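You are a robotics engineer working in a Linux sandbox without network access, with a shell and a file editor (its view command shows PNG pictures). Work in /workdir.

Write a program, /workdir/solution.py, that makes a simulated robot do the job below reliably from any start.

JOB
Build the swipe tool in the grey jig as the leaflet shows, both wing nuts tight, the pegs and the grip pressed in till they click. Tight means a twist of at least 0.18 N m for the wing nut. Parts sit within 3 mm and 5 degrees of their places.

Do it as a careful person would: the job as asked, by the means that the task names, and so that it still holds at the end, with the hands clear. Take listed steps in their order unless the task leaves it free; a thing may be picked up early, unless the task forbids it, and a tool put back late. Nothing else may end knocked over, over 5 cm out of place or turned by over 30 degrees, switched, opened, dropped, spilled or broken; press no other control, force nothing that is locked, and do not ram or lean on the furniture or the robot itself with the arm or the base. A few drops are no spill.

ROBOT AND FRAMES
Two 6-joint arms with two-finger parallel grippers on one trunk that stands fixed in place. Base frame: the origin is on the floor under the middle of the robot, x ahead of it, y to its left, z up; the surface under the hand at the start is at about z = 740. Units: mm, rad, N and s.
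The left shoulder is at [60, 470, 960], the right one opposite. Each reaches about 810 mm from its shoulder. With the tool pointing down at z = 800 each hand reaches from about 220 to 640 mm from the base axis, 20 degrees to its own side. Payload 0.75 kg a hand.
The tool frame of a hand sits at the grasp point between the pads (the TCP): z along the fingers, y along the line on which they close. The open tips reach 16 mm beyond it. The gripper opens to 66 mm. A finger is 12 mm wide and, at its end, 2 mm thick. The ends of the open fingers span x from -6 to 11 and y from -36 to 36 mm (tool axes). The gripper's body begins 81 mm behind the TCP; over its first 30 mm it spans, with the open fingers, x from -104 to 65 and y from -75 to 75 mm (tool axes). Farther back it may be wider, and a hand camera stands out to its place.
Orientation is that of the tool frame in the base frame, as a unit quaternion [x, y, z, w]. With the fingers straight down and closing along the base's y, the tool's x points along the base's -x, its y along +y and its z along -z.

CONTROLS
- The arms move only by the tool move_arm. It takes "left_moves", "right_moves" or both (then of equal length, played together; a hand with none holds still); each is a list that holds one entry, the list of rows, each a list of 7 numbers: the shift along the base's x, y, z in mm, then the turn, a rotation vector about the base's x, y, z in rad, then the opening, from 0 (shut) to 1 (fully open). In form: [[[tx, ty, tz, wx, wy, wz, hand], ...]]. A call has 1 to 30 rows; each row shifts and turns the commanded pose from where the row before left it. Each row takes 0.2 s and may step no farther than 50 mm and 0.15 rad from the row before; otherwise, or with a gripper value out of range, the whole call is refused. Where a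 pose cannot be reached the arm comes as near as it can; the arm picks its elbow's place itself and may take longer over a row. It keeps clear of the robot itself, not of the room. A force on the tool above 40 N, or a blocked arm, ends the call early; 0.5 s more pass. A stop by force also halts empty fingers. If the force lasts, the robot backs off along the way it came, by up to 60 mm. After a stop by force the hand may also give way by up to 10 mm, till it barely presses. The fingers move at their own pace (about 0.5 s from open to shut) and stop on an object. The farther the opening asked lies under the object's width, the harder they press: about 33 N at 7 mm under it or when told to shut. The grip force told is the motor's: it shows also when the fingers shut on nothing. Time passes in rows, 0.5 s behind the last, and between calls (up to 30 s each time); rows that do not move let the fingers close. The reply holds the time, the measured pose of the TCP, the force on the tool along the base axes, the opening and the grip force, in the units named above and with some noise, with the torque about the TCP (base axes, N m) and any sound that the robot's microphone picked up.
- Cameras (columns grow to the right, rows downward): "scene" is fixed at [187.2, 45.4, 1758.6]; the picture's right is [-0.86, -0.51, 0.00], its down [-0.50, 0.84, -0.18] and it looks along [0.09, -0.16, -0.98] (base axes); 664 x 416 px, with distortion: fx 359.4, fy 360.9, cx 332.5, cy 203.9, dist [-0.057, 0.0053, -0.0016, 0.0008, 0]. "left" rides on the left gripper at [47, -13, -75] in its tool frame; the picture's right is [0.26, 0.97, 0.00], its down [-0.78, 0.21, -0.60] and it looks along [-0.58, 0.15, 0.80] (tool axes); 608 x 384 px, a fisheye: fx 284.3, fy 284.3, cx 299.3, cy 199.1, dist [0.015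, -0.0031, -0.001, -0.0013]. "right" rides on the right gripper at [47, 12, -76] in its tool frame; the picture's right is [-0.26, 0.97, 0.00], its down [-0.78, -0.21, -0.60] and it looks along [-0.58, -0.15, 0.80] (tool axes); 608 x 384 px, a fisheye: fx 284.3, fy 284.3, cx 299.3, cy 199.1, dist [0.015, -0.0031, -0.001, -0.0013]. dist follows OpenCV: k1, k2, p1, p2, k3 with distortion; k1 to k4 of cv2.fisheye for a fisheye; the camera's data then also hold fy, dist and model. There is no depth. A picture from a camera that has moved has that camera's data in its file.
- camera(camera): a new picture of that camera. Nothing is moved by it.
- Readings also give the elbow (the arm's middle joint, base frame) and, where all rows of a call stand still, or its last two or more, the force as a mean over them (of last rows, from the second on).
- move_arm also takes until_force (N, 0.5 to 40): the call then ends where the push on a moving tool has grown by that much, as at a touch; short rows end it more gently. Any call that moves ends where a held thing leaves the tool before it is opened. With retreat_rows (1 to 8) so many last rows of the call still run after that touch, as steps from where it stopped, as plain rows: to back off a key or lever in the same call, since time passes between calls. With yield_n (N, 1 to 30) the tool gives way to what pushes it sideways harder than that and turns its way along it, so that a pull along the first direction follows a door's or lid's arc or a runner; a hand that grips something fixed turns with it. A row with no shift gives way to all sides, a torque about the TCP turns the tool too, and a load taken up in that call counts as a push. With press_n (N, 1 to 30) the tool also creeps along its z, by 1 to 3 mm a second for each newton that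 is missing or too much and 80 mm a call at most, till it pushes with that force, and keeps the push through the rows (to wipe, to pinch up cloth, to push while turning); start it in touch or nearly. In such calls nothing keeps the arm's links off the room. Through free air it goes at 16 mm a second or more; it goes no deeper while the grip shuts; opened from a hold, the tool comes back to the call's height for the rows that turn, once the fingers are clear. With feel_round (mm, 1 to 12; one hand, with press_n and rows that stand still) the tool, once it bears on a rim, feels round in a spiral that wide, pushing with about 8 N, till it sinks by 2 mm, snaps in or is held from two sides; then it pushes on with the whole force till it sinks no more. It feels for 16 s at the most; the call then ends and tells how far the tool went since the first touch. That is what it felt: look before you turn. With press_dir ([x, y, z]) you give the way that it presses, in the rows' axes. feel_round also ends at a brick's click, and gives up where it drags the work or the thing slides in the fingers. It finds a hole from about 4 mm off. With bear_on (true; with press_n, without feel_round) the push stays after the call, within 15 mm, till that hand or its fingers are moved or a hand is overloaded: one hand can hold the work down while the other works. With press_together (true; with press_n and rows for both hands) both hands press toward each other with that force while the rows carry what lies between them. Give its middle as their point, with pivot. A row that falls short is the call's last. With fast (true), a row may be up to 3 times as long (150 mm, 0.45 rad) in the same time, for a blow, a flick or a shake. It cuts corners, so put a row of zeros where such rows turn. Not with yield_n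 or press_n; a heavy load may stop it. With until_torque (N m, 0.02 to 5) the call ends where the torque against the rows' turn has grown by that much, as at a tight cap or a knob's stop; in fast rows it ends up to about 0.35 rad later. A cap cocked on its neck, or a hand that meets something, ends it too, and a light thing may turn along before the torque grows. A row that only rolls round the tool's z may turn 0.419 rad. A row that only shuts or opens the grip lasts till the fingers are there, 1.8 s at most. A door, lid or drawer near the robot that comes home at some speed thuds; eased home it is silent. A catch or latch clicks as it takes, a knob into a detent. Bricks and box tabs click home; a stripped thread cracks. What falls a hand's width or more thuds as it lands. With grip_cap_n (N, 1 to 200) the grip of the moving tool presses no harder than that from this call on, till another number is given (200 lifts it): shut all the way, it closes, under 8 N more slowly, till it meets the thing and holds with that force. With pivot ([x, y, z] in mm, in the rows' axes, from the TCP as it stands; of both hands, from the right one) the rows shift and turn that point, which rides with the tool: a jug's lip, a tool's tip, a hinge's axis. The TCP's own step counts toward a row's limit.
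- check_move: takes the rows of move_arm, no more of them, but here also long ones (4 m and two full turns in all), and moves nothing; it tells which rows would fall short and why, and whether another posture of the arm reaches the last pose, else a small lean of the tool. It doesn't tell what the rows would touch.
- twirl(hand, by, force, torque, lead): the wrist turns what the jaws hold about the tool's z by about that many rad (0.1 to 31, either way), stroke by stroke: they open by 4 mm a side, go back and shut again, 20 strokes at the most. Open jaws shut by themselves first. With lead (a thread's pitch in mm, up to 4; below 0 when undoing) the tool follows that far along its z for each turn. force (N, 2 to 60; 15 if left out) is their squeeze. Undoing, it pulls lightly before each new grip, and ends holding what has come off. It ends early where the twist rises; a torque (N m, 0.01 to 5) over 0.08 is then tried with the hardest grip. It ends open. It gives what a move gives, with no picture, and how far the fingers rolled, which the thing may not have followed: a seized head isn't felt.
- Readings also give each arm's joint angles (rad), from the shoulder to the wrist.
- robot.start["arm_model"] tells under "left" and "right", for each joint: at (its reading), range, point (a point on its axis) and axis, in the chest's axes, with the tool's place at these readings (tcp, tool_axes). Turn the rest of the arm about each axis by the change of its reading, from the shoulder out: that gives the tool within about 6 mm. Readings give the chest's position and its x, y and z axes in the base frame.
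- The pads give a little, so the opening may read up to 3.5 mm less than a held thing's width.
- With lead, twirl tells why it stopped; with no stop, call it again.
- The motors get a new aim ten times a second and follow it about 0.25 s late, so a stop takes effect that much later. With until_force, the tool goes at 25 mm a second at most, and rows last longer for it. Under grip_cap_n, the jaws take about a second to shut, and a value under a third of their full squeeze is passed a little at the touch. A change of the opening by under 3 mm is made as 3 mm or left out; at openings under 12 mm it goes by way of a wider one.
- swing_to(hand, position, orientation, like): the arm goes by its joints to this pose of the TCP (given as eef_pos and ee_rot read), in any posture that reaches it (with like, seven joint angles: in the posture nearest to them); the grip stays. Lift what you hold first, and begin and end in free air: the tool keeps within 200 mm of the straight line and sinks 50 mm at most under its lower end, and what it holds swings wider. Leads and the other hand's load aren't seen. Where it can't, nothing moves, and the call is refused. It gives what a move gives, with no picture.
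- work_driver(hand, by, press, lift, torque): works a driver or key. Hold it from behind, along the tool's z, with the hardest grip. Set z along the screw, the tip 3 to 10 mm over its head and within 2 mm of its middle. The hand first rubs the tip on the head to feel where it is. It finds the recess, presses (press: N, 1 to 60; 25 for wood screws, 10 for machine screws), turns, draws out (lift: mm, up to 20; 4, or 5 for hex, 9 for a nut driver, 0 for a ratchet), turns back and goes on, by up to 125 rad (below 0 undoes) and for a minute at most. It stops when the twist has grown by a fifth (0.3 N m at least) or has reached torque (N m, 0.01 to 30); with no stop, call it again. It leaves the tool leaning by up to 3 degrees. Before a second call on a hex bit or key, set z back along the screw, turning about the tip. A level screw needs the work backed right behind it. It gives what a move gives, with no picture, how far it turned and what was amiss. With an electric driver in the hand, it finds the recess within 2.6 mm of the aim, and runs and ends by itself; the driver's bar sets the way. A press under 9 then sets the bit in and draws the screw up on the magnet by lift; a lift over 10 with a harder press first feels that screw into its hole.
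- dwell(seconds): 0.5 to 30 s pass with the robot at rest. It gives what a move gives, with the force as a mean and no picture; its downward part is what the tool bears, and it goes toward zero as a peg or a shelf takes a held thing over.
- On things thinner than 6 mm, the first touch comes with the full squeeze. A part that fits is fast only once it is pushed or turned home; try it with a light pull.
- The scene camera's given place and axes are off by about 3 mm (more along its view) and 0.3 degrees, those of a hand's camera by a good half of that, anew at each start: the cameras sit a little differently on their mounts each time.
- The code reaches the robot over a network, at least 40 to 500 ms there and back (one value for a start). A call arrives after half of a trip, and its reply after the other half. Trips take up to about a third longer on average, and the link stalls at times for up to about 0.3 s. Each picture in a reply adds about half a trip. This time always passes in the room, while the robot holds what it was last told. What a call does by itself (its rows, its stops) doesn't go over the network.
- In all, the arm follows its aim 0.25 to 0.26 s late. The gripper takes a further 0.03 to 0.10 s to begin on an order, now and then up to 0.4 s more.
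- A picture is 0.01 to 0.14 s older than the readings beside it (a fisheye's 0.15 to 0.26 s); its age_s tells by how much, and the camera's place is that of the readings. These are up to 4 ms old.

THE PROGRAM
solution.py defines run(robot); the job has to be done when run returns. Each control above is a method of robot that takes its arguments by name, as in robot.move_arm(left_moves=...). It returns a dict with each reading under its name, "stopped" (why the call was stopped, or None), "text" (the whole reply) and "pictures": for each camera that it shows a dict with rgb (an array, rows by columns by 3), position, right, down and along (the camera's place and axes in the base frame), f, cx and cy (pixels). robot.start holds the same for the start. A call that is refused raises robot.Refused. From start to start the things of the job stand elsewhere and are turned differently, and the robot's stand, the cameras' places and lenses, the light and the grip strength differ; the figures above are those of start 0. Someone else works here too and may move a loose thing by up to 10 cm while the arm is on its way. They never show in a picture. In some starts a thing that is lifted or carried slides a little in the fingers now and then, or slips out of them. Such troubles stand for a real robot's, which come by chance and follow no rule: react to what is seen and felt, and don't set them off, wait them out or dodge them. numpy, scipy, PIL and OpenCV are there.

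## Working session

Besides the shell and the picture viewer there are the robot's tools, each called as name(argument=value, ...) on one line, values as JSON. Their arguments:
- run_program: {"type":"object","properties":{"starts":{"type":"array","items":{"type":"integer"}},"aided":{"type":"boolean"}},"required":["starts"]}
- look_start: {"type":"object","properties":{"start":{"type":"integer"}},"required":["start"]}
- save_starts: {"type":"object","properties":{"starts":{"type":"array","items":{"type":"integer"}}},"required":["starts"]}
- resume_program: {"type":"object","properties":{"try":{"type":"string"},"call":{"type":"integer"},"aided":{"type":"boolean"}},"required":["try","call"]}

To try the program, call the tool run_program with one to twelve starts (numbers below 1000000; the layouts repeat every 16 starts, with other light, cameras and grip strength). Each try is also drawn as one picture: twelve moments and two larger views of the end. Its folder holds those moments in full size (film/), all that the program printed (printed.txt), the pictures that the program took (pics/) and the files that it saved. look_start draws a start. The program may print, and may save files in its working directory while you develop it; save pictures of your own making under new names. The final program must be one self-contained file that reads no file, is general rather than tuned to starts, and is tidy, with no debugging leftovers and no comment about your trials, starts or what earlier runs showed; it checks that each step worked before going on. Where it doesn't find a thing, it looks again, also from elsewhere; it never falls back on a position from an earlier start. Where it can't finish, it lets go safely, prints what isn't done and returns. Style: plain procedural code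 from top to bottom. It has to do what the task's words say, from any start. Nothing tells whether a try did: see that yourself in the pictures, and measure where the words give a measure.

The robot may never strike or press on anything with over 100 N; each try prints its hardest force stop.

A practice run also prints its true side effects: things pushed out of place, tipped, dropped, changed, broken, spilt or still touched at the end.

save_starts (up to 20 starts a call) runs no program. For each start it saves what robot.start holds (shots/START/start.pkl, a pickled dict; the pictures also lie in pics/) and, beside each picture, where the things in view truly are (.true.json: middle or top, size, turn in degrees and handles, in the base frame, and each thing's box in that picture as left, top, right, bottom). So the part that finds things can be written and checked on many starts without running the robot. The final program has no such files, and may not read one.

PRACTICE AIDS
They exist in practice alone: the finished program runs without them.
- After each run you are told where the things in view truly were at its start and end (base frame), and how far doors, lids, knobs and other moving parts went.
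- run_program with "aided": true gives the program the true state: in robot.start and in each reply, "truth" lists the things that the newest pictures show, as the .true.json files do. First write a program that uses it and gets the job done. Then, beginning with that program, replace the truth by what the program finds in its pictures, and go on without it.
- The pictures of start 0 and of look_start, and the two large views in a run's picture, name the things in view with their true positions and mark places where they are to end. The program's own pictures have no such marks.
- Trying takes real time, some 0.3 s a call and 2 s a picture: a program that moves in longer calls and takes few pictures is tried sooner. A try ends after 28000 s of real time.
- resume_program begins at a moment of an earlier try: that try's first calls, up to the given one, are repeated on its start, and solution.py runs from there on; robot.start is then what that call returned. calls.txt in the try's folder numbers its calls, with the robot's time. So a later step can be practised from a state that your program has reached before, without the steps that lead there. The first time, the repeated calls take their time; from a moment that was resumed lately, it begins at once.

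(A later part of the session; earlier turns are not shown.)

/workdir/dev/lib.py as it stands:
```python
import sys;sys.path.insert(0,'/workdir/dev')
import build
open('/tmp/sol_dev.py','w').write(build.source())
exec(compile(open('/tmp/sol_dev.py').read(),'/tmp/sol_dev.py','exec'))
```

```bash
cd /workdir/dev; cat src/40_calib.py src/42_search.py src/45_find.py src/50_move.py src/55_survey.py
```

```text
# ---------------------------------------------------------------- calibration on the jig

LOCAL_RANGE = 1.0
LOCAL_SPREAD = np.array([0.3, 0.4, 0.5, 0.8, 0.8, 0.8]) * 1e-3
JIG_STATES, PADDLE_STATES = np.arange(48, 52), np.arange(52, 55)


def start_calibration():
    """State: per arm joint offsets, camera mount, local offsets and footing; the jig; the paddle."""
    arm = np.r_[0.03, 0.03, 0.04, 0.06, 0.06, 0.06, [1.5] * 3, [0.004] * 3, LOCAL_SPREAD, 4, 4, 3,
                0.007, 0.007, 0.001]
    world.state = np.zeros(55)
    world.covariance = np.diag(np.r_[arm, arm, 100, 100, 0.1, 1.0, 0.3, 0.3, 0.003] ** 2)


def jig_pose():
    x, y, z, yaw = world.state[JIG_STATES]
    return pose(rot(yaw * Z), (x, y, z))


def paddle_pose():
    x, y, yaw = world.state[PADDLE_STATES]
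    return jig_pose() @ pose(rot(yaw * Z), (x, y, 0))


def lens_in_hand(arm):
    return arm.mount @ small(world.state[arm.states[6:12]])


def aim_view(view):
    """Sets the view's true pose from the calibration; returns its twist per state."""
    arm = view.arm
    nominal, twists = chain(arm, view.reading + offsets(arm, view.reading))
    view.tool, twists = footing(arm) @ nominal, adjoint(footing(arm)) @ twists
    view.pose = view.tool @ lens_in_hand(arm)
    view.covers = covers(view)
    derivative = np.zeros((6, 55))
    derivative[:, arm.states] = np.c_[twists, adjoint(view.pose), twists, adjoint(shift(*arm.shoulder))]
    return derivative


def sighting(view, shape):
    """Expected pose of the jig or paddle, and its own-frame twist per state as the camera sees it."""
    derivative = -aim_view(view)
    T = jig_pose() if shape is JIG else paddle_pose()
    derivative[:, JIG_STATES] = adjoint(pose(position=jig_pose()[:3, 3]))[:, [0, 1, 2, 5]]
    if shape is PADDLE:
        derivative[:, PADDLE_STATES] = adjoint(T)[:, [0, 1, 5]]
    return T, adjoint(inv(T)) @ derivative


def absorb(view, shape, found):
    """Iterated Kalman update from a fit of the jig or paddle; far-off fits are dropped."""
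    seen, before, P = inv(view.pose) @ found.pose, world.state.copy(), world.covariance
    noise = np.linalg.inv(found.information + 1e-6 * np.eye(6)) + np.diag([0.1] * 3 + [5e-4] * 3) ** 2
    for _ in range(3):
        T, H = sighting(view, shape)
        miss = gap(inv(T) @ view.pose @ seen, np.eye(4)) + H @ (world.state - before)
        surprise = np.linalg.inv(H @ P @ H.T + noise)
        world.state = before + P @ H.T @ surprise @ miss
    accepted = miss @ surprise @ miss < 40
    view.log.append((int(found.count), round(float(found.share), 2), round(float(miss @ surprise @ miss), 1)))  # DBG
    if accepted:
        P = P - P @ H.T @ surprise @ H @ P
        world.covariance = (P + P.T) / 2
    else:
        world.state = before
    aim_view(view)
    return accepted


def calibrate(view):
    """Lets the paddle and jig in a view refine the calibration; tells whether they were seen."""
    arm, P = view.arm, world.covariance
    local = arm.states[12:18]
    fade = np.exp(-(np.linalg.norm(view.reading - arm.last_look) + 0.01) / LOCAL_RANGE)
    world.state[local] *= fade
    P[local] *= fade
    P[:, local] *= fade
    P[local, local] += (1 - fade ** 2) * LOCAL_SPREAD ** 2
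    P[PADDLE_STATES, PADDLE_STATES] += np.array([0.03, 0.03, 3e-4]) ** 2
    arm.last_look, used = view.reading, False
    for shape in (PADDLE, JIG):
        T, H = sighting(view, shape)
        found = fit([view], shape, T, H @ world.covariance @ H.T + np.diag([0.5] * 3 + [0.003] * 3) ** 2, 20)
        if found.count > 25 and found.share > 0.5:
            used |= absorb(view, shape, found)
    return used


def make_view(arm, picture):
    view = Record(arm=arm, rgb=picture["rgb"].astype(np.float32), width=arm.width,
                  focal=np.array([picture["f"], picture["fy"]]), centre=np.array([picture["cx"], picture["cy"]]),
                  lens=np.r_[picture["dist"][::-1], 1], reading=arm.reading, fields={})
    view.log = []  # DBG
    aim_view(view)
    return view


def look(arm):
    view = make_view(arm, world.robot.camera(camera=arm.name)["pictures"][arm.name])
    view.calibrated = arm.oriented and calibrate(view)
    keep(view)  # DBG
    return view


def pin_jig():
    """From here on the jig's place is taken as exact, and the arms are judged against it."""
    P = world.covariance
    world.covariance = P - P[:, JIG_STATES] @ np.linalg.solve(P[np.ix_(JIG_STATES, JIG_STATES)], P[JIG_STATES])
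# ---------------------------------------------------------------- searching for a shape's pose

def blur(image, sigma):
    return cv2.GaussianBlur(image, (0, 0), sigma)


def edge_field(colours, valid, floor=1e-6):
    """Directions of a picture's edges as vectors of twice their angle, alike for faint and strong edges."""
    colours = blur(colours, 0.7)
    level = blur(colours.mean(2), 3)[..., None] + 30
    gx, gy = [cv2.Sobel(colours, -1, *way) / level for way in ((1, 0), (0, 1))]
    power = (gx ** 2 + gy ** 2).sum(2)
    power += max(4 * np.median(power[valid]), floor) + 0.7 * blur(power, 2.5)
    return np.dstack([(gx ** 2 - gy ** 2).sum(2), 2 * (gx * gy).sum(2)]) * (valid / power)[..., None]


def ridges(field, sigma):
    return blur(field, sigma) - blur(field, 2 * sigma + 2)


def agreement(view, sigma, points, tangents):
    """How well edge samples, given in the camera's frame, agree with the edges in the view."""
    if sigma not in view.fields:
        view.fields[sigma] = ridges(edge_field(view.rgb, free_pixels(view)), sigma)
    uv = project(view, points)
    u, v = unit(project(view, points + 0.1 * tangents) - uv).T
    column, row = uv.round().astype(int).clip(0, np.array(view.rgb.shape[1::-1]) - 1).T
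    a, b = view.fields[sigma][row, column].T
    return (a * (v * v - u * u) - 2 * b * u * v) * in_frame(view, uv)


def rough_merits(views, shape, poses, sigma):
    """Agreement of the shape's outline at each of many poses, heedless of what hides it."""
    E, total, count = shape.edges[::1 + len(shape.edges) // 400].astype(np.float32), 0, 1
    for view in views:
        T = (inv(view.pose) @ poses).astype(np.float32)
        n, e = np.nonzero(outlining(E, -(T[:, None, :3, 3] @ T[:, :3, :3])[:, 0]))
        placed = T[n, :3, :3] @ E[e, :6].reshape(-1, 2, 3).swapaxes(1, 2)
        total += np.bincount(n, agreement(view, sigma, placed[..., 0] + T[n, :3, 3], placed[..., 1]), len(poses))
        count += np.bincount(n, minlength=len(poses))
    return total / np.sqrt(count)


def judge(views, shape, found):
    """Adds to a fit how well its visible edges agree with the views: their mean, and a merit."""
    values = [np.zeros(1)]
    for view in views:
        E, T = visible_edges(view, shape, found.pose), inv(view.pose) @ found.pose
        values.append(agreement(view, 0.6, apply(T, E[:, :3]), E[:, 3:6] @ T[:3, :3].T))
    values = np.concatenate(values)
    found.match, found.merit = values.mean(), values.sum() / np.sqrt(len(values))
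    return found


def search(views, shape, guesses, spread, count=12000):
    """Scatters poses round the guesses by the spread (own-frame twist), breeds the best, and fits the winners."""
    def scatter(poses, copies, scale):
        return poses[:, None] @ small(world.dice.normal(size=(len(poses), copies, 6)) * spread * scale)

    poses = scatter(guesses, count // len(guesses), 1).reshape(-1, 4, 4)
    merits = rough_merits(views, shape, poses, 1.5)
    for kept, scale, sigma in ((100, 0.35, 1.5), (60, 0.3, 1.5), (40, 0.25, 1.5), (25, 0.2, 1), (18, 0.15, 1), (12, 0.1, 0.6)):
        poses = poses[merits.argsort()[-kept:]]
        brood = np.concatenate([poses[:, None], scatter(poses, 30, scale)], 1)
        merits = rough_merits(views, shape, brood.reshape(-1, 4, 4), sigma).reshape(kept, -1)
        poses, merits = brood[np.arange(kept), merits.argmax(1)], merits.max(1)
    fits = [judge(views, shape, fit(views, shape, T, np.diag(0.2 * spread) ** 2, 6)) for T in poses[merits.argsort()[-8:]]]
    return max(fits, key=lambda found: found.merit)
# ---------------------------------------------------------------- finding the jig

def plan_view(view, height, low, high, scale):
    """The view as seen from above on a level plane: colours, and where they are valid."""
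    x, y = np.meshgrid(np.arange(low[0], high[0], scale), np.arange(low[1], high[1], scale))
    points = np.stack([x, y, 0 * x + height], -1)
    uv = pixels(view, points)
    free = sample(free_pixels(view).astype(np.float32), uv) > 0.5
    return sample(view.rgb, uv), in_frame(view, uv) & free


def free_pixels(view):
    """Mask of the pixels that the hand's own fingers leave free."""
    if "free" in view.fields:
        return view.fields["free"]
    mask = np.ones(view.rgb.shape[:2], np.uint8)
    for shape, T, _ in finger_covers(view):
        for solid in shape.solids:
            dense = np.vstack([solid + (np.roll(solid, k, 0) - solid) * s
                               for k in range(1, len(solid)) for s in (0, 0.25, 0.5)])
            cv2.fillConvexPoly(mask, cv2.convexHull(pixels(view, apply(T, dense)).round().astype(np.int32)), 0)
    return view.fields.setdefault("free", cv2.erode(mask, np.ones((7, 7), np.uint8)) > 0)


def balanced(colours, valid):
    """Colours relative to the white of the table top."""
    level = colours[valid].sum(1)
    return colours / np.median(colours[valid][level > np.percentile(level, 70)], 0)


def stencil(solids, yaw, half, scale):
    image = np.zeros((2 * half + 1,) * 2, np.float32)
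    for solid in solids:
        corners = (solid @ turn(Z, yaw).T)[:, :2] / scale + half
        cv2.fillConvexPoly(image, cv2.convexHull(corners.round().astype(np.int32)), 1)
    return image


def spot_jig(view):
    """Looks for the wooden T on its grey plate anywhere in a view, and calibrates on it."""
    low, scale = np.array([150, -500]), 4
    colours, valid = plan_view(view, TABLE + 18, low, (850, 500), scale)
    if valid.sum() < 500:
        return False
    r, g, b = np.moveaxis(balanced(colours, valid), -1, 0)
    warmth = (r - b) / (r + b + 0.05)
    wood = np.clip((warmth - 0.1) / 0.1, 0, 1) * valid
    grey = np.clip((0.8 - g) / 0.1, 0, 1) * np.clip((g - 0.2) / 0.1, 0, 1) * (valid - wood)
    guesses = []
    for yaw in range(0, 360, 6):
        paddle, plate = stencil(PADDLE.solids[:2], yaw, 52, scale), stencil(JIG.solids[:1], yaw, 52, scale)
        plate = (plate - paddle).clip(0)
        merit = cv2.filter2D((wood - grey).astype(np.float32), -1, paddle / paddle.sum() - plate / plate.sum(),
                             borderType=cv2.BORDER_CONSTANT)
        guesses.append((merit.max(), yaw, *(low + scale * np.array(cv2.minMaxLoc(merit)[3]))))
    view.covers = finger_covers(view)
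    fits = [fit([view], PADDLE, pose(turn(Z, yaw), (x, y, TABLE - JIG_FOOT)), np.diag([12] * 3 + [0.08] * 3) ** 2, 20)
            for _, yaw, x, y in sorted(guesses)[-3:]]
    fits = [fit([view], PADDLE, found.pose, np.diag([2] * 3 + [0.02] * 3) ** 2, 20) for found in fits]
    found = max(fits, key=lambda found: found.count * found.share)
    view.log.append((sorted(guesses)[-1], found.count, found.share))  # DBG
    if found.count < 90 or found.share < 0.75:
        return False
    if not world.jig_found:
        world.state[JIG_STATES] = *found.pose[:2, 3], TABLE - JIG_FOOT, np.radians(bearing(found.pose[:, 0]))
    used = absorb(view, PADDLE, found)
    world.jig_found |= used
    return used
# ---------------------------------------------------------------- getting about without collisions

TABLE_TOP = make_shape([box((-2000, 2000), (-2000, 2000), (TABLE - 500, TABLE))])


def where(part):
    return tool(part.holder) @ part.in_hand if part.holder else part.pose


def middle(part):
    return apply(where(part), part.kind.middle)


def obstacles(ignore=()):
    things = [(TABLE_TOP, np.eye(4))] + [(thing.shape, thing.pose) for thing in world.furniture]
    if world.jig_found:
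        things += [(JIG, jig_pose()), (PADDLE, paddle_pose())]
    return things + [(part.shape, part.pose) for part in world.parts
                     if part.pose is not None and not part.holder and part not in ignore]


def distance(points, things):
    """Distance of each point from the nearest box of the things, up to 40 mm."""
    flat = points.reshape(-1, 3).astype(np.float32)
    result = np.full(len(flat), 40.0)
    for shape, T in things:
        for centre, half in shape.boxes:
            near = np.flatnonzero(((flat - apply(T, centre)) ** 2).sum(1) < (np.linalg.norm(half) + 40) ** 2)
            beyond = abs(apply(inv(T), flat[near]) - centre) - half
            result[near] = np.minimum(result[near], np.linalg.norm(beyond.clip(0), axis=1) + beyond.max(1).clip(None, 0))
    return result.reshape(points.shape[:-1])


def clearance(tools, opening, things, load=np.zeros((0, 3))):
    """Room to spare round the hand, and the points of its load, at each of the tool poses."""
    points = np.vstack([FINGER_POINTS, FINGER_POINTS * (1, -1, 1), BODY_POINTS, load])
    side = np.r_[np.repeat([0.5, -0.5], len(FINGER_POINTS)), np.zeros(len(BODY_POINTS) + len(load))]
    need = 0.05 * (FINGERTIP[2] - points[:, 2]) * (np.arange(len(points)) < len(points) - len(load))
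    points = points + (np.reshape(opening, (-1, 1)) * side)[..., None] * Y
    return (distance(points @ tools[:, :3, :3].swapaxes(1, 2) + tools[:, None, :3, 3], things) - need).min(1)


def ease(arm, tools, opening, things):
    """How comfortably the arm takes each tool pose, and gets there from above; below zero it cannot."""
    result = 40 * np.minimum(reach(arm, tools), reach(arm, raised(tools, 30)) + 0.05)
    result[(result < 0) | (tools[:, 2, 2] > -0.5)] = -np.inf
    reached, opening = result > 0, np.broadcast_to(opening, result.shape)
    for chunk in np.array_split(np.flatnonzero(reached), 1 + reached.sum() // 1000) if reached.any() else ():
        result[chunk] = np.minimum(result[chunk], 2 * clearance(tools[chunk], opening[chunk], things))
    return result


def load_points(arm):
    return apply(arm.held.in_hand, arm.held.shape.edges[::4, :3]) if arm.held else np.zeros((0, 3))


def find_way(arm, T):
    """Joint angles that swing the arm to the tool pose T, raised and drawn in as far as is needed."""
    start, goal, things, best = true_angles(arm), angles_for(arm, T), obstacles(), (-10, None)
    for lift, pull in ((0, 0), (0.06, 0), (0.14, 0), (0.14, 0.3), (0.28, 0), (0.28, 0.4), (0.4, 0.8), (0.1, 0.8)):
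        detour = np.array([0, -lift - 0.6 * pull, pull, 0, 0, 0])
        stops = [start, start + detour, goal + detour, goal] if lift else [start, goal]
        path = np.vstack([sweep(a, b) for a, b in zip(stops, stops[1:])])
        room = clearance(np.array([tool_at(arm, a) for a in [start, *path]]), arm.width, things, load_points(arm))
        spare = room.min() - min(14, room[0] - 0.5, room[-1] - 0.5)
        if len(room) > 8:
            spare = min(spare, room[3:-3].min() - 14)
        if spare > best[0]:
            best = spare, path
        if spare >= 0:
            break
    return best[1]


def travel(arm, T, aside=False):
    """Brings the tool to T, with the other arm out of the way."""
    for other in world.arms:
        if other is not arm and not other.parked and not aside:
            park(other)
    path = find_way(arm, T)
    if path is None:
        raise Failed(f"the {arm.name} arm finds no free way")
    arm.bias, arm.landings, arm.parked = np.zeros(6), 0, aside
    if drive(arm, path).stopped:
        raise Failed(f"the {arm.name} arm was stopped on its way")


def gaze(arm, point, R, distance):
    """Tool pose of orientation R whose camera has the point in the free part of its picture."""
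    lens = lens_in_hand(arm)
    return pose(R, point - R @ apply(lens, distance * unit(np.array([0, -0.3, 1]))))


def park(arm):
    travel(arm, pose(facing(0), (330, arm.side * 450, 980)), aside=True)


def outward(arm, point):
    return bearing(point - arm.shoulder)
# ---------------------------------------------------------------- looking round

CALIBRATION_VIEWS = ((-40, 25, 0, 200), (-90, 10, 20, 180), (-150, -30, 0, 180), (150, -25, -10, 170),
                     (80, 10, -25, 170), (10, 45, 0, 160), (0, 0, 0, 150), (-20, 25, 25, 150))
BACKDROP = make_shape([box((0, 400), (-700, 700), (0, 330))])


def nearest_arm(point):
    return min(world.arms, key=lambda arm: np.linalg.norm(point[:3] - arm.shoulder))


def look_from(arm, tools):
    """Takes a picture from the first of the tool poses that is comfortable; None if there is none."""
    fine = ease(arm, np.array(tools), arm.width, obstacles()) > 2
    for T in np.array(tools)[fine][:2]:
        if find_way(arm, T) is not None:
            travel(arm, T)
            return look(arm)
    return None


def find_jig(arm):
    """Brings the jig into two pictures, without trusting the arm's readings yet."""
    places = [(430, 0), (430, 150 * arm.side), (560, 0), (430, -150 * arm.side), (330, 0), (560, 200 * arm.side)]
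    sightings = 0
    for k, place in enumerate(places):
        point = apply(jig_pose(), (-45, 0, 0)) if world.jig_found else np.r_[place, TABLE]
        view = look_from(arm, [gaze(arm, point, facing(outward(arm, point) + 25 * (k % 2), lean), 290 - 50 * sightings)
                               for lean in (15, 25, 35)])
        if view and spot_jig(view):
            sightings += 1
            world.furniture = [Record(kind=None, shape=BACKDROP, pose=jig_pose() @ shift(60, 0, JIG_FOOT) @ spin(Y, 36))]
        if sightings == 2:
            arm.oriented = True
            return
    raise Failed(f"the {arm.name} camera does not find the jig with the paddle in it")


def calibrate_arm(arm):
    """Pictures of the jig from all sides show how the arm's readings are off."""
    find_jig(arm)
    for yaw, lean, roll, distance in CALIBRATION_VIEWS:
        point = apply(jig_pose(), (-45, 0, 0))
        T = gaze(arm, point, facing(outward(arm, point) + yaw, lean, roll), distance)
        inward = unit((arm.shoulder - point) * (1, 1, 0))
        world.views += filter(None, [look_from(arm, [shift(*inward * back) @ T for back in range(0, 130, 10)])])


def survey(arm):
    """Pictures from above of the arm's side of the table."""
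    for k, y in enumerate(arm.side * np.arange(-420, 421, 140)):
        for x in (-170, -30, 110)[::1 if k % 2 else -1]:
            point = apply(jig_pose(), (x, y, JIG_FOOT))
            if nearest_arm(point) is arm and abs(point[1]) < 600:
                tools = [gaze(arm, point, facing(outward(arm, point), lean), 230) for lean in range(-15, 40, 10)]
                world.views += filter(None, [look_from(arm, tools)])


def close_ups(arm, point, distance=115, yaws=(0, -65, 65)):
    """Pictures of a point from several sides."""
    views = [look_from(arm, [gaze(arm, point, facing(outward(arm, point) + yaw * share, lean), distance + more)
                             for more in (0, 30, 70) for share in (1, 0.6, 0.3) for lean in (10, 20, 0, 30, 40, -10)])
             for yaw in yaws]
    return [view for view in views if view]
```

```bash
cd /workdir/dev; cat src/60_grasp.py src/62_stock.py src/65_plan.py src/70_carry.py
```

```text
# ---------------------------------------------------------------- ways to hold each kind of part

def grasp_at(point, heading, lean, depth=3.0):
    """Tool pose, in a part's frame, that has the point between the pads, so deep behind their tips."""
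    R = facing(heading, lean)
    return pose(R, point - R @ (FINGERTIP - depth * Z))


def reaching(point, heading, lean, below):
    """Such a grasp whose lowest corner reaches so far below the point."""
    return grasp_at(point, heading, lean, (below - 5 * abs(np.sin(np.radians(lean)))) / np.cos(np.radians(lean)))


def make_grasps(rows):
    """Rows of tool pose, width between the pads, and cost."""
    poses, widths, costs = map(np.array, zip(*rows))
    return Record(poses=poses, widths=widths, costs=costs)


def strip_grasps(shape, heft):
    """By the long edges; off the middle the weight twists the grip, and on a flat top little edge is left."""
    (x, _, z), (half, _, _) = shape.boxes[0]
    return make_grasps((reaching((x, y, z), heading, lean, z + under), 2 * half + 1.8,
                        heft * abs(y) + (under < 0) * 8 / z + abs(lean) / 100)
                       for y in (0, -12, 12, -26, 26, -38, 38) for heading in (90, -90) for lean in range(-45, 56, 5)
                       for under in (4.5, -0.4))


def all_round(point, width, cost, heading=0, depth=3.0):
    """Grasps that close along one line, from every side round it."""
    return [(grasp_at(point, heading + half, lean, depth), width, cost)
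            for half in (0, 180) for lean in range(-180, 180, 5)]


def make_kind(name, shape, stands_out, levels, rests, lies=(), twins=(np.eye(4),), grasps=None, force=200):
    """Stands_out: a measure that is high on it in pictures. Levels: heights at which its outline is sought.
    Rests: how it lies on a flat top; lies: how else it may be found. Twins: turns that leave it looking the same."""
    points = np.vstack(shape.solids)
    seen = shape.edges[:, :3]
    middle = (seen.min(0) + seen.max(0)) / 2
    levers = np.sqrt((np.cross((seen - middle)[:, None], np.eye(3)) ** 2).sum(2).mean(0))
    return Record(name=name, shape=shape, stands_out=stands_out, levels=levels, grasps=grasps, force=force, points=points,
                  middle=middle, levers=levers, long=np.ptp(seen, axis=0).max() > 60,
                  rests=[shift(*-apply(T, middle)[:2], -apply(T, points)[:, 2].min()) @ T for T in rests],
                  lies=np.array([*rests, *lies]) @ shift(*-middle),
                  twins=shift(*middle) @ np.array(twins) @ shift(*-middle))


def plain(kind, T):
    """The twin of a pose that is most like the kind's resting poses."""
    twins = T @ kind.twins
    return twins[np.argmax(2 * twins[:, 2, 2] - twins[:, 2, 0])]


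def spins(step, axis=Z):
    return np.array([spin(axis, degrees) for degrees in range(0, 360, step)])


def tinted(hue, tolerance, reach, darkest=0.2, brightest=3):
    """A measure of how much of a colour lies round each point of a picture."""
    def measure(colours):
        level = colours.mean(-1)
        off = np.linalg.norm(colours / (3 * level[..., None] + 1e-6) - np.divide(hue, sum(hue)), axis=-1)
        return blur(np.float32(np.exp(-0.5 * (off / tolerance) ** 2) * (level > darkest) * (level < brightest)), reach)
    return measure


def relief(colours):
    """Brightness of small uncoloured spots against their surroundings."""
    light = (100 * np.log(colours.mean(-1).clip(0.08, 2)) + 180).clip(0, 255).astype(np.uint8)
    return (np.float32(light) - cv2.medianBlur(light, 25)).clip(-25, 25) * tinted((1, 1, 1), 0.06, 0.3)(colours)


def glinting(colours):
    return blur(abs(relief(colours)), 4.5)


def light_in_shade(colours):
    return blur(relief(colours).clip(0), 3) * blur(-relief(colours).clip(None, 0), 6)


UPRIGHT, LYING = np.eye(4), spin(Y, 90)
LEAFLET_KIND = make_kind("leaflet", LEAFLET, tinted((1, 1, 1), 0.05, 10), [7], [spin(Y, 36)])
LEAFLET_KIND.lies = np.array([shift(0, 0, -7) @ spin(Y, 36)])
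BLOCK_KIND = make_kind("parts block", BLOCK, tinted((1, 0.8, 0.55), 0.05, 25), [14], [UPRIGHT])
REST_KIND = make_kind("strip rest", REST, tinted((1, 0.8, 0.55), 0.05, 25), [21], [UPRIGHT])
SHEET_KIND = make_kind("sheet", SHEET, tinted((1, 0.33, 0.6), 0.1, 8), [7, 21], [UPRIGHT], [], spins(180, X),
                       strip_grasps(SHEET, 0.08), 10)
RUBBER_KIND = make_kind("rubber strip", RUBBER, tinted((1, 1, 1), 0.06, 4, 0, 0.36), [7, 21], [UPRIGHT], [], spins(180, X),
                        strip_grasps(RUBBER, 0.05), 15)
BAR_KIND = make_kind("clamp bar", BAR, tinted((1, 1, 1), 0.07, 4, 0.36), [7, 28], [UPRIGHT], [], spins(180, X),
                     strip_grasps(BAR, 0.25))
NUT_KIND = make_kind("wing nut", NUT, glinting, [7, 14, 21, 28], [LYING, UPRIGHT], [spin(Y, 65), spin(Y, 115)], spins(180),
                     make_grasps(all_round((0, 0, 13), 32, 0)), 20)
PEG_KIND = make_kind("peg", PEG, light_in_shade, [7, 14, 21, 28], [LYING], [spin(Y, 70), spin(Y, 110)], spins(2),
                     make_grasps(all_round((0, 0, 14), 14, 0)))
GRIP_KIND = make_kind("grip", GRIP, tinted((0.33, 1, 1), 0.09, 6, 0.15), [14, 28], [UPRIGHT],
                      [spin(X, tip) for tip in (-35, 35, -90, 90, 180)], spins(180), make_grasps(
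    (reaching((x, 0, 7), heading, lean, below), 26, abs(x) / 10 + abs(lean) / 50 + (6 - below) / 3)
    for x in (0, -15, 15, -30, 30) for heading in (0, 180) for lean in range(-40, 51, 10) for below in (5, 2)))
# ---------------------------------------------------------------- finding the things on the table

GROUND, SCALE = np.array([(-260, -520), (330, 520)]), 1.25


def overhead(level):
    """The survey's views merged as seen from above, so high over the table: edge field and colours."""
    if level in world.layers:
        return world.layers[level]
    low, high = jig_pose()[:2, 3] + GROUND
    x, y = np.meshgrid(np.arange(low[0], high[0], SCALE), np.arange(low[1], high[1], SCALE))
    points = np.stack([x, y, 0 * x + TABLE + level], -1)
    total, weights = 0, 1e-4
    for view in world.views:
        colours, valid = plan_view(view, TABLE + level, low, high, SCALE)
        eye = view.pose[:3, 3]
        weight = valid * unit(eye - points)[..., 2] ** 6
        for thing in world.furniture:
            if thing.kind is LEAFLET_KIND:
                weight[weight > 0.01] *= ~hidden(points[weight > 0.01], eye, LEAFLET, thing.pose, 0)
        if valid.sum() > 500:
            weight = (weight * (weight > 0.01))[..., None].astype(np.float32)
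            total += weight * np.dstack([edge_field(colours, valid, 0.01), balanced(colours, valid)])
            weights += weight
    world.layers[level] = Record(points=points, field=total[..., :2] / (weights + 0.02), colours=total[..., 2:] / weights)
    return world.layers[level]


def outline_stencil(kind, T):
    """Edge field of the kind as seen from above, for correlating."""
    E = kind.shape.edges[outlining(kind.shape.edges, apply(inv(T), 1e4 * Z))]
    cells, (u, v, _) = apply(T, E[:, :3])[:, :2] / SCALE, (E[:, 3:6] @ T[:3, :3].T).T
    half = int(abs(cells).max()) + 1
    stencil = np.zeros((2 * half + 1, 2 * half + 1, 2), np.float32)
    np.add.at(stencil, tuple((cells[:, ::-1].round().astype(int) + half).T), np.c_[v * v - u * u, -2 * u * v])
    return stencil / len(E)


def likely_places(kind, count):
    """Where the merged views look most like the kind: its middle and heading."""
    step = np.degrees((4 if kind.long else 2) / kind.levers.max())
    headings = np.arange(-25, 25, step) if kind is LEAFLET_KIND else np.arange(0, 180 if kind.long else 360, step)
    best, merit = 0, 0
    for level in kind.levels:
        layer = overhead(level)
        weight = kind.stands_out(layer.colours) * allowed(kind, layer.points)
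        field = cv2.split(ridges(layer.field, 1.5 if kind.long else 0.7))
        for T in kind.lies[:len(kind.rests)]:
            for heading in headings:
                stencil = cv2.split(outline_stencil(kind, spin(Z, heading) @ T))
                score = weight * sum(cv2.filter2D(a, -1, b) for a, b in zip(field, stencil))
                best, merit = np.where((score > merit)[..., None], (level, heading), best), np.maximum(merit, score)
    if not kind.long:
        merit -= np.maximum(*[cv2.morphologyEx(merit, cv2.MORPH_OPEN, np.ones(size)) for size in ((1, 45), (45, 1))])
    places = []
    for _ in range(count):
        cell = np.unravel_index(merit.argmax(), merit.shape)
        places.append(shift(*layer.points[cell][:2], TABLE + best[cell][0]) @ spin(Z, best[cell][1]))
        merit[np.linalg.norm(layer.points - layer.points[cell], axis=-1) < 16] = -1
    return places


def allowed(kind, points):
    """Where the middle of such a thing can be: the leaflet behind the jig, furniture beside it, a part on something."""
    if kind is LEAFLET_KIND:
        return apply(inv(jig_pose()), points)[..., 0] > 40
    if kind.grasps is None:
        return distance(points * (1, 1, 0) + TABLE * Z, obstacles()[1:]) > 30
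    room = distance(points, obstacles())
    return (room > -3) & (room < 25) if kind.long else (room > 2) & (room < 12)


def best_views(point, count):
    """The survey's nearest and steepest views of a point."""
    def shows(view):
        uv = pixels(view, point)
        return in_frame(view, uv, 25) and free_pixels(view)[int(uv[1]), int(uv[0])]

    views = sorted(world.views, key=lambda view: np.linalg.norm((view.pose[:3, 3] - point) * (1, 1, 0.6)))
    views = list(filter(shows, views))[:count]
    for view in views:
        view.covers = covers(view)
    return views


def seek(kind, place, views, count=12000):
    """Best fit of the kind, however it lies, with its middle near the place."""
    turns = spins(180 if kind.long else 15)
    spread = np.r_[3.5, 3.5, 3.5, np.minimum(0.17, 3.5 / kind.levers)]
    if kind is LEAFLET_KIND:
        turns, spread = np.array([shift(0, y, 0) for y in range(-200, 201, 10)]), spread * (1, 2, 1, 0.3, 0.3, 1)
    return search(views, kind.shape, (place @ turns[:, None] @ kind.lies).reshape(-1, 4, 4), spread, count)


def find(kind, wanted, effort=1):
    """Up to so many things of a kind in the survey's views, the likeliest first."""
    fits, things = [], []
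    for place in likely_places(kind, effort * (3 if kind.long else 14)):
        views = best_views(place[:3, 3], 8 if kind.long else 4)
        if views:
            fits.append(seek(kind, place, views, 5000))
    FITS[:] = fits  # DBG
    for found in sorted(fits, key=lambda found: -found.merit):
        thing = Record(kind=kind, shape=kind.shape, pose=plain(kind, found.pose), holder=None)
        apart = all(np.linalg.norm(middle(thing) - middle(other)) > 12 for other in things)
        if apart and len(things) < wanted and found.merit > MERIT:
            things.append(thing)
    return things
FITS=[]; MERIT=0
# ---------------------------------------------------------------- planning a part's way to its seat

def hold_costs(arm, part, places, grasps, room, graze=0.0):
    """Cost of holding the part at each place by each grasp, with the fingers opened by so much room."""
    tools = places[:, None] @ grasps.poses
    openings = np.tile(np.minimum(grasps.widths + room, FULL_OPEN), len(places))
    comfort = ease(arm, tools.reshape(-1, 4, 4), openings, obstacles([part])).reshape(tools.shape[:2])
    cost = 3 / (1 + comfort.clip(0)) - 2 * comfort.clip(None, 0) + 3 * abs(tools[..., 2, 1])
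    cost += 4 * (1 + tools[..., 2, 2]) ** 2
    return np.where(comfort > -graze, cost, np.inf)


def support(point):
    """Height of the furniture under points."""
    point = np.asarray(point, float)
    height = np.full(point.shape[:-1], TABLE)
    for shape, T in [(JIG, jig_pose()), (PADDLE, paddle_pose())] + world.trays:
        local = apply(inv(T), point)
        for centre, half in shape.boxes:
            if min(half[:2]) > 4:
                over = (abs(local - centre)[..., :2] < half[:2]).all(-1)
                height[over] = np.maximum(height[over], T[2, 3] + centre[2] + half[2])
    return height


def staging_places(part, rests):
    """Free places to lay the part down between two grasps: on the jig, or on the table round it."""
    spots = [(x, y, PLATE_TOP) for x in (-70, -100) for y in (-62, 62)] + [(x, y, JIG_FOOT) for x in (-120, -40) for y in (-170, 170)]
    if np.ptp(part.kind.points[:, 1]) > 100:
        spots.append((-90, 0, 0))
    places = jig_pose() @ np.array([shift(*spot) @ spin(Z, yaw) @ rest
                                    for spot in spots for yaw in range(0, 360, 15) for rest in rests])
    points = part.kind.shape.edges[::4, :3] @ places[:, :3, :3].swapaxes(1, 2) + places[:, None, :3, 3]
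    return places[distance(points + 6 * Z, obstacles([part])).min(1) > 5]


def loose_grasps(part):
    """The likeliest grasps from any side that leave it to the part to settle between the pads."""
    points, middle, rows = apply(part.pose, part.kind.points), apply(part.pose, part.kind.middle), []
    deepest = min(5.5, middle[2] - points[:, 2].min() - 0.5)
    for heading in range(0, 360, 10):
        along, across = turn(Z, heading).T[:2]
        width, length = 2 * abs((points - middle) @ across).max(), np.ptp(points @ along)
        rows += [(inv(part.pose) @ reaching(middle + side * length * along, heading, lean, deepest - short), width,
                  width / 10 + abs(lean) / 30 + 5 * abs(side) + short / 2)
                 for lean in range(-40, 51, 10) for side in (0, -0.22, 0.22) for short in (0, 3.5) if width < 58]
    if not rows:
        raise Failed(f"the {part.kind.name} is too wide as it lies")
    grasps = make_grasps(rows)
    costs = [hold_costs(arm, part, part.pose[None], grasps, 6, 4)[0] + grasps.costs for arm in world.arms]
    return make_grasps(rows[k] for k in np.min(costs, 0).argsort()[:40])


def cheapest(costs):
    """Least entry of a table of costs, and its indices."""
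    return costs.min(), *np.unravel_index(costs.argmin(), costs.shape)


def plan(part, goals):
    """Next move: straight to a goal if one grasp serves for it, else to a place from where one does."""
    def costs(*question):
        return np.array([hold_costs(arm, part, *question) for arm in world.arms])

    def onward(stage):
        return (stage + grasps.costs + finish.min(1, keepdims=True)).min((0, 2))[:, None]

    grasps, places, final, loose = part.kind.grasps, goals, True, False
    start, finish = costs(part.pose[None], grasps, 10) + grasps.costs, costs(goals, grasps, 6)
    finish += 40 * np.linalg.norm(goals[:, 2, :2], axis=1, keepdims=True)
    cost, a, place, g = cheapest(start + finish)
    if cost > 5 and start.min() < np.inf:
        stages = staging_places(part, part.kind.rests)
        stage = costs(stages, grasps, 10)
        staged = cheapest(start + stage + onward(stage) + 3)
        if staged[0] < cost:
            (cost, a, place, g), places, final = staged, stages, False
    if cost == np.inf:
        points = apply(part.pose, part.kind.points)
        places = staging_places(part, [shift(*-points.mean(0)[:2], -points[:, 2].min()) @ part.pose])
        later = onward(costs(places, grasps, 10)).clip(0, 6)
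        grasps, final, loose = loose_grasps(part), False, True
        start = costs(part.pose[None], grasps, 6, 4) + grasps.costs
        cost, a, place, g = cheapest(start + costs(places, grasps, 12) + later)
    if cost == np.inf:
        raise Failed(f"no hand can take the {part.kind.name} where it lies")
    return Record(arm=world.arms[a], grasp=grasps.poses[g], width=grasps.widths[g], place=places[place], cost=cost,
                  final=final, loose=loose)
# ---------------------------------------------------------------- picking up and putting down

HOVER = 16.0


def doubt(T, across, up, tilt, yaw):
    """Own-frame covariance of a pose from its spreads in the base frame (mm, degrees)."""
    back = np.kron(np.eye(2), T[:3, :3].T)
    return back @ np.diag(np.r_[across, across, up, np.radians([tilt, tilt, yaw])] ** 2) @ back.T


def way_out(T):
    """Upwards within the plane of the pads."""
    return unit(Z - T[2, 1] * T[:3, 1])


def back_out(arm, height=35):
    T = tool(arm)
    drive(arm, line(arm, T, shift(*way_out(T) * height) @ T, 12), learn=False)


def see_in_hand(arm, spread=1.0):
    """Fits the held part in the hand's own picture."""
    part, view = arm.held, look(arm)
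    guess = view.tool @ part.in_hand
    back = np.kron(np.eye(2), part.in_hand[:3, :3].T)
    found = fit([view], part.shape, guess, back @ np.diag(spread * np.array([1, 0.6, 1, 0.02, 0.06, 0.02])) ** 2 @ back.T)
    print('   in hand', found.count, round(found.share, 2), gap(inv(view.tool) @ found.pose, part.in_hand) * [1, 1, 1, 57, 57, 57], view.log)  # DBG
    part.in_hand = inv(view.tool) @ found.pose
    VIEWS[-1]['fits'] = [(part.name, found.pose)]  # DBG
    return found


def pick(part, move):
    arm, up = move.arm, way_out(part.pose @ move.grasp)
    set_fingers(arm, min(move.width + (7 if move.loose else 11), FULL_OPEN))
    travel(arm, shift(*up * (HOVER + 14)) @ part.pose @ move.grasp)
    land(arm, shift(*up * HOVER) @ part.pose @ move.grasp, tolerance=2, tries=2)
    found = fit([look(arm)], part.shape, part.pose, doubt(part.pose, 0.8, 0.5, 1, 1.5))
    print('   hover', found.count, round(found.share, 2), gap(found.pose, part.pose) * [1, 1, 1, 57, 57, 57])  # DBG
    VIEWS[-1]['fits'] = [(part.name, found.pose)]  # DBG
    part.pose = found.pose
    T = part.pose @ move.grasp
    land(arm, shift(*up * HOVER) @ T, tolerance=0.8, tries=4)
    sink(arm, (tool(arm) - T)[:3, 3] @ up, 8, up)
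    print('   at grasp', gap(tool(arm), T) * [1, 1, 1, 57, 57, 57])  # DBG
    width = set_fingers(arm, 0, part.kind.force, rows=7)
    print('   width', width, 'of', move.width)  # DBG
    part.in_hand, part.holder, arm.held = inv(tool(arm)) @ part.pose, arm, part
    part.in_hand[1, 3] = inv(move.grasp)[1, 3]
    back_out(arm)


def let_go(arm, room=10):
    part = arm.held
    part.pose, part.holder, arm.held = plain(part.kind, where(part)), None, None
    set_fingers(arm, min(arm.width + room, FULL_OPEN))


def put_down(arm, place):
    part = arm.held
    T = place @ inv(part.in_hand)
    travel(arm, raised(T, 30))
    land(arm, raised(T, 10), tolerance=1.5, tries=3)
    sink(arm, (where(part) - place)[2, 3])
    print('   put', gap(where(part), place) * [1, 1, 1, 57, 57, 57])  # DBG
    let_go(arm)
    back_out(arm)
```

```bash
cd /workdir/dev; cat /tmp/b.txt | cut -c1-220 | head -80; cat tstock.py data.py; cat exp/common.py dbg.py build.py; ls exp
```

```text
25 leaf #0 0.0 8mm #1 0.0 8mm /0.0 | bloc #0 9.4 3mm /3.6 | rest #2 3.2 7mm /3.4 | shee #0 9.5 /5.6 | stri #0 9.4 /0.0 | bar #0 6.6 /5.1 | grip #0 8.2 /5.9 | nut #6 5.9 #0 2.8 7mm /2.4 | peg #1 4.0 #12 2.4 5mm /2.4 321s
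26 leaf #0 0.0 6mm /0.0 | bloc #0 9.8 3mm /4.3 | rest #1 4.9 /2.9 | shee #0 9.4 /4.5 | stri #0 9.4 /0.0 | bar #0 13.7 /7.7 | grip #0 4.0 /2.9 | nut #0 5.3 #9 3.3 /2.5 | peg #0 3.6 #1 2.7 4mm /2.5 330s
27 leaf #0 0.0 4mm /0.0 | bloc #0 10.5 3mm /6.5 | rest #1 3.4 7mm /3.0 | shee #0 9.5 /4.2 | stri #2 8.8 /4.4 | bar #0 13.1 /7.1 | grip #0 9.3 /0.0 | nut #11 5.1 #0 5.4 /3.0 | peg #1 2.7 2mm #0 3.3 6mm /2.6 397s
28 leaf #0 0.0 7mm /0.0 | bloc #0 7.6 3mm /5.8 | rest #1 4.5 /2.7 | shee #0 9.7 /4.4 | stri #0 9.0 /4.8 | bar #0 10.9 /6.2 | grip #0 6.2 /4.9 | nut #1 4.6 #3 1.2 57mm /2.6 | peg #1 1.7 5mm #0 1.9 5mm /2.0 392s
exec(open('/workdir/dev/data.py').read())
NAMES={'leaflet':LEAFLET_KIND,'parts block':BLOCK_KIND,'strip rest':REST_KIND,**{k:KINDS[k] for k in ('swipe sheet','rubber strip','clamp bar','teal grip','wing nut','guide peg')}}
for run in eval('RUNS'+sys.argv[1]):
    V,truth=load_run(run); del V; t0=time.time(); world.layers={}; out=[]
    for nm,kind in NAMES.items():
        things=find(kind,1 if kind.long else 2); hit=set(); line=''
        for t in list({tuple(t.centre.round(-1)):t for t in truth if t.name==nm}.values()):
            c=t.centre if nm!='leaflet' else apply(pose(turn(Z,t.yaw+90),(*t.centre[:2],TABLE))@shift(-96,0,0)@spin(Y,36),kind.middle)
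            d=np.array([np.linalg.norm(apply(f.pose,kind.middle)-c) for f in FITS]); ks=np.flatnonzero(d<(12 if nm=='leaflet' else 6)); hit|=set(np.flatnonzero(d<12))
            k=max(ks,key=lambda k:FITS[k].merit) if len(ks) else d.argmin(); line+=f' #{k} {FITS[k].merit:.1f}'+(f' {d[k]:.0f}mm' if d[k]>2 else '')
        out.append(nm.split()[-1][:4]+line+f' /{max([0]+[f.merit for k,f in enumerate(FITS) if k not in hit]):.1f}')
        (world.parts if kind.grasps else world.furniture).extend(things)
        if nm=='leaflet': world.layers={}
    print(run[-2:],' | '.join(out),f'{time.time()-t0:.0f}s',flush=True)
exec(open('/workdir/dev/lib.py').read())
exec(open('/workdir/dev/exp/common.py').read())
import glob
RUNS=['026_start%d'%n for n in (16,17,18,20,21,22,23,24,25,26,27,28)]+['025_start3','025_start15']
def load_run(run):
    """Sets the world to the run's final calibration; returns views by tag and truth poses."""
    L=pickle.load(open(f'/workdir/runs/{run}/log.pkl','rb'))
    world.state,world.covariance=L['state'],L['covariance']; world.arms=[Record(**a,held=None) for a in L['arms']]
    globals()['TABLE']=jig_pose()[2,3]+JIG_FOOT
    world.parts=[];world.furniture=[];world.jig_found=True;world.things=L['things']; V=[]
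    for k,d in enumerate(L['views']):
        if d['tag']=='peg': break
        v=load_view(d); v.arm=world.arms[d['name']=='right']; v.index=k
        if d['tag']=='cal': aim_view(v)
        v.covers=covers(v); V.append(v)
    world.views=[v for v in V if v.tag in('cal','survey')]
    M=truth_map(L['things'],jig_pose()); truth=[]
    for t in L['things']:
        if 'centre' in t and 'yaw' in t: truth.append(Record(name=t['name'],centre=apply(M,t['centre']),yaw=t['yaw']+bearing(M[:,0]),tilt=t.get('tilt'),pose=truth_pose(t,M),size=t['size']))
    return V,truth
class Counted:
    def __init__(self, robot, calls=0): self.r, self.calls, self.Refused, self.start = robot, calls, robot.Refused, robot.start; self.seen = {(t['name'], tuple(t.get('centre', ()))): t for t in robot.start.get('truth', [])}
    def __getattr__(self, name):
        def call(**k):
            self.calls += 1
            reply = getattr(self.r, name)(**k)
            for t in reply.get('truth', []): self.seen[t['name'], tuple(t.get('centre', ()))] = t
            if 'truth' in reply: self.truth = reply['truth']
            return reply
        return call
def checkpoint(name):
    robot = world.robot; d = {k: v for k, v in vars(world).items() if k not in ('robot', 'reply', 'views')}
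    class P(pickle.Pickler):
        def persistent_id(self, o):
            if o is Record: return 'Record'
            if isinstance(o, Record) and (hasattr(o, 'solids') or hasattr(o, 'twins')):
                for k, v in globals().items():
                    if v is o and k.isupper(): return k
    with open(f'cp_{name}.pkl', 'wb') as f: P(f).dump(d)
    say(f'== checkpoint {name} call {robot.calls} t={world.reply["time_s"]}')
def restore(blob):
    import io
    class U(pickle.Unpickler):
        def persistent_load(self, k): return globals()[k]
    vars(world).update(U(io.BytesIO(blob)).load())
def begin(robot):
    world.robot, world.jig_found, world.parts, world.furniture = Counted(robot), False, [], []; world.views = []
    debug_to_file()
    if RESUME:
        restore(zlib.decompress(base64.b64decode(RESUME[0]))); world.robot.calls = RESUME[1]; world.reply = robot.start
        return world.arms
    start_calibration()
    world.arms = [make_arm(n, i, robot.start) for i, n in enumerate(('left', 'right'))]
    return world.arms
def truth(name=None):
    things = world.robot.camera(camera='scene')['truth']
    return [t for t in things if name is None or t['name'] == name]
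def tell(*names):
    things = truth(); M = inv(truth_map(world.things, np.eye(4)))
    for t in things:
        if any(n in t['name'] for n in names): print('   truth', t['name'], apply(inv(M), t['centre']), t.get('yaw'), t.get('tilt'), {k: v for k, v in t.items() if k not in ('name', 'centre', 'size', 'yaw', 'tilt', 'box')})
LEAFLET_ = make_shape([box((0, 6), (-215, 215), (0, 330))])
REST_ = make_shape([box((-60, 60), (-84, 84), (0, 8)), box((43, 53), (-84, 84), (0, 20)), box((-53, -43), (-84, 84), (0, 20))])
BLOCK_ = make_shape([box((-90, 90), (-62, 62), (0, 14))])
def aided_world():
    truth(); world.things = things = list(world.robot.seen.values()); world.furniture = []; M = truth_map(things, jig_pose())
    for t in things:
        flat = M @ pose(turn(Z, t.get('yaw', 0) + 90), (*t['centre'][:2], 740))
        if t['name'] in SHAPES(): world.parts.append(Record(name=t['name'], shape=SHAPES()[t['name']], kind=KINDS[t['name']], pose=plain(KINDS[t['name']], truth_pose(t, M)), holder=None))
        if t['name'] == 'leaflet': world.furniture.append((LEAFLET_, flat @ shift(-96, 0, 0) @ spin(Y, 36)))
        if t['name'] == 'strip rest': world.furniture.append((REST_, flat))
        if t['name'] == 'parts block': world.furniture.append((BLOCK_, flat))
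    if not any(t['name'] == 'leaflet' for t in things): world.furniture.append((LEAFLET_, jig_pose() @ shift(100, 30, -20) @ spin(Y, 36)))
def guarded(f):
    import traceback
    def run(robot):
        try: f(robot)
        except Exception: say(traceback.format_exc())
        finally: dump()
    return run
def part_named(name, k=0): return [p for p in world.parts if name in p.name][k]
def refine(part, views, cov=(1.5, 1.5, 2, 4)):
    rng = np.random.default_rng(0); C = doubt(part.pose, *cov)
    f = max((fit(views, part.shape, part.pose @ small(rng.multivariate_normal(np.zeros(6), C)), C, 5) for k in range(12)), key=lambda f: f.count)
    print('   refine', part.name, f.count, round(f.share, 2), gap(inv(part.pose) @ f.pose, np.eye(4)) * [1, 1, 1, 57, 57, 57]); part.pose = plain(part.kind, f.pose)
    for v in views: VIEWS[v.index]['fits'] = [(part.name, f.pose)]
    return f
def watch(arm, point, yaws=(0,), leans=(20,), d=130):
    views = []
    for yaw, lean in zip(yaws, leans):
        for extra in (0, 10, 20, 30, 40):
            T = gaze(arm, point, facing(outward(arm, point) + yaw, lean + extra), d)
            if ease(arm, T[None], arm.width, obstacles())[0] > 3:
                travel(arm, T); views.append(look(arm)); break
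    return views
def F(arm): r = world.reply; return np.array(r.get(arm.name + '_mean force', r[arm.name + '_wrist_force']))
def rel(part): return gap(inv(paddle_pose()) @ where(part), np.eye(4)) * [1, 1, 1, 57.3, 57.3, 57.3]
KINDS={'swipe sheet': SHEET_KIND, 'rubber strip': RUBBER_KIND, 'clamp bar': BAR_KIND, 'wing nut': NUT_KIND, 'guide peg': PEG_KIND, 'teal grip': GRIP_KIND}
def said(r):
    return [l for l in r.text.split('\n') if l and not any(l.startswith(k) for k in ('time_s','left_','right_','chest','right j','left j'))]
def nut_truth():
    for c in ('scene', 'right', 'left'):
        for t in world.robot.camera(camera=c)['truth']:
            if t['name'] == 'wing nut' and t['centre'][2] > 770: return t
def twist(arm):
    return round(float(np.array(world.reply[arm.name + '_torque']) @ tool(arm)[:3, 2]), 3)
def near_truth(name, point):
    for c in ('scene', 'right', 'left'):
        for t in world.robot.camera(camera=c)['truth']:
            if t['name'] == name and np.linalg.norm(np.array(t['centre'][:2]) - point[:2]) < 30: return t['centre'], t.get('tilt'), t['foot_top_z']
import pickle, time, json, base64, zlib
np.set_printoptions(precision=2, suppress=True, linewidth=200)
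TRACE, VIEWS = [], []
say = print
def debug_to_file():
    global print
    f = open('debug.txt', 'w')
    print = lambda *a: say(*a, file=f, flush=True)
def trace(arm, rows, reply):
    TRACE.append(dict(arm=arm.name, rows=rows, command=arm.command.copy(), aim=arm.aim.copy(), way=arm.way.copy(), droop=arm.droop.copy(), play=arm.play.copy(),
                      reading=arm.reading.copy(), tool=tool(arm), reply={k: v for k, v in reply.items() if k != 'pictures'}))
def keep(view):
    d = {k: v for k, v in vars(view).items() if k not in ('arm', 'rgb', 'covers', 'fields')}
    d.update(name=view.arm.name, jpg=cv2.imencode('.png', view.rgb.astype(np.uint8))[1], paddle=paddle_pose(), call=len(TRACE), tag=getattr(world, 'tag', ''))
    view.index = len(VIEWS)
    VIEWS.append(d)
def dump():
    st = dict(state=world.state, covariance=world.covariance, arms=[{k: v for k, v in vars(a).items() if k != 'held'} for a in world.arms], things=getattr(world, 'things', None), jig=jig_pose())
    pickle.dump(dict(trace=TRACE, views=VIEWS, **st), open('log.pkl', 'wb'))
def load_view(d):
    v = Record(**d); v.rgb = cv2.imdecode(d['jpg'], 1).astype(np.float32); v.covers = []; v.fields = {}
    return v
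def canvas(view, s=2):
    return cv2.resize(view.rgb[..., ::-1].clip(0, 255).astype(np.uint8), None, fx=s, fy=s, interpolation=cv2.INTER_CUBIC)
def dots(im, uv, s=2, col=(0, 255, 0), r=10):
    for p in (uv + .5) * s - .5:
        if np.abs(p).max() < 9000: cv2.circle(im, (int(round(p[0] * 16)), int(round(p[1] * 16))), r, col, -1, cv2.LINE_AA, 4)
    return im
def overlay(view, items, s=2, im=None):
    im = canvas(view, s) if im is None else im
    for k, (shape, T) in enumerate(items):
        dots(im, edge_geometry(view, T, visible_edges(view, shape, T))[0], s, [(0, 255, 0), (255, 0, 255), (255, 255, 0), (0, 0, 255)][k % 4])
    return im
def crop(im, view, point, s, half):
    c = ((pixels(view, np.array(point, float)) + .5) * s).astype(int)
    return cv2.getRectSubPix(im, (2 * half, 2 * half), (float(c[0]) - .5, float(c[1]) - .5))
def tile(ims, cols):
    ims = list(ims)
    while len(ims) % cols: ims.append(ims[0] * 0)
    return np.vstack([np.hstack(ims[k:k + cols]) for k in range(0, len(ims), cols)])
SHAPES = lambda: {'swipe sheet': SHEET, 'rubber strip': RUBBER, 'clamp bar': BAR, 'wing nut': NUT, 'guide peg': PEG, 'teal grip': GRIP}
def truth_map(things, J):
    c = ([t['centre'] for t in things if t['name'] == 'swipe paddle'] + [J[:3, 3] - (67.5, 0, 0)])[0]
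    return J @ shift(-(round((c[0] + 67.5 - 445.5) / 50) * 50 + 445.5), -(round((c[1] - 25) / 50) * 50 + 25), -761)
def truth_pose(t, M):
    T, n, tilt = M @ pose(turn(Z, t['yaw']), t['centre']), t['name'], t.get('tilt', 0)
    if n == 'swipe sheet': return T @ spin(Z, 90) @ shift(-16, 0, -1)
    if n == 'rubber strip': return T @ spin(Z, 90) @ shift(0, 0, -1.5)
    if n == 'clamp bar': return T @ spin(Z, 90) @ shift(0, 0, -3)
    if n == 'wing nut': return T @ spin(X, tilt) @ spin(Z, 90) @ shift(0, 0, -9)
    if n == 'guide peg': return T @ spin(Y, tilt) @ shift(0, 0, -8)
    if n == 'teal grip': return T @ spin(Z, 90) @ shift(0, 0, -3)
    return T
import sys,glob,os,re
def resume():
    if len(sys.argv)<4: return 'RESUME = None'
    import zlib,base64
    folder=glob.glob('/workdir/runs/'+sys.argv[2]+'*')[0]
    call=int(re.findall(r'== checkpoint %s call (\d+)'%sys.argv[3],open(folder+'/printed.txt').read())[-1])
    print('resume',os.path.basename(folder),'call',call)
    return 'RESUME = %r, %d'%(base64.b64encode(zlib.compress(open(folder+'/cp_%s.pkl'%sys.argv[3],'rb').read())).decode(),call)
def source(exp=None,final=False,upto='99'):
    d=os.path.dirname(os.path.abspath(__file__))
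    parts=[open(f).read().strip('\n') for f in sorted(glob.glob(d+'/src/*.py')) if os.path.basename(f)[:2]<=upto]
    if not final: parts.insert(2,open(d+'/dbg.py').read())
    if exp: parts.append(resume());parts.append(open(d+'/exp/common.py').read());parts.append(open(d+'/exp/'+exp+'.py').read())
    s='\n\n\n'.join(parts)+'\n'
    if final: s=''.join(l for l in s.splitlines(True) if '# DBG' not in l)
    return s
if __name__=='__main__':
    a=sys.argv[1] if len(sys.argv)>1 else None
    s=source(None,True) if a=='final' else source(a)
    compile(s,'solution.py','exec');open('/workdir/solution.py','w').write(s);print(len(s.splitlines()),'lines')
common.py
e10.py
e11.py
e12.py
e13.py
e14.py
e15.py
e16.py
e17.py
e18.py
e19.py
e20.py
e21.py
e22.py
e23.py
e5.py
e7.py
e8.py
e9.py
```

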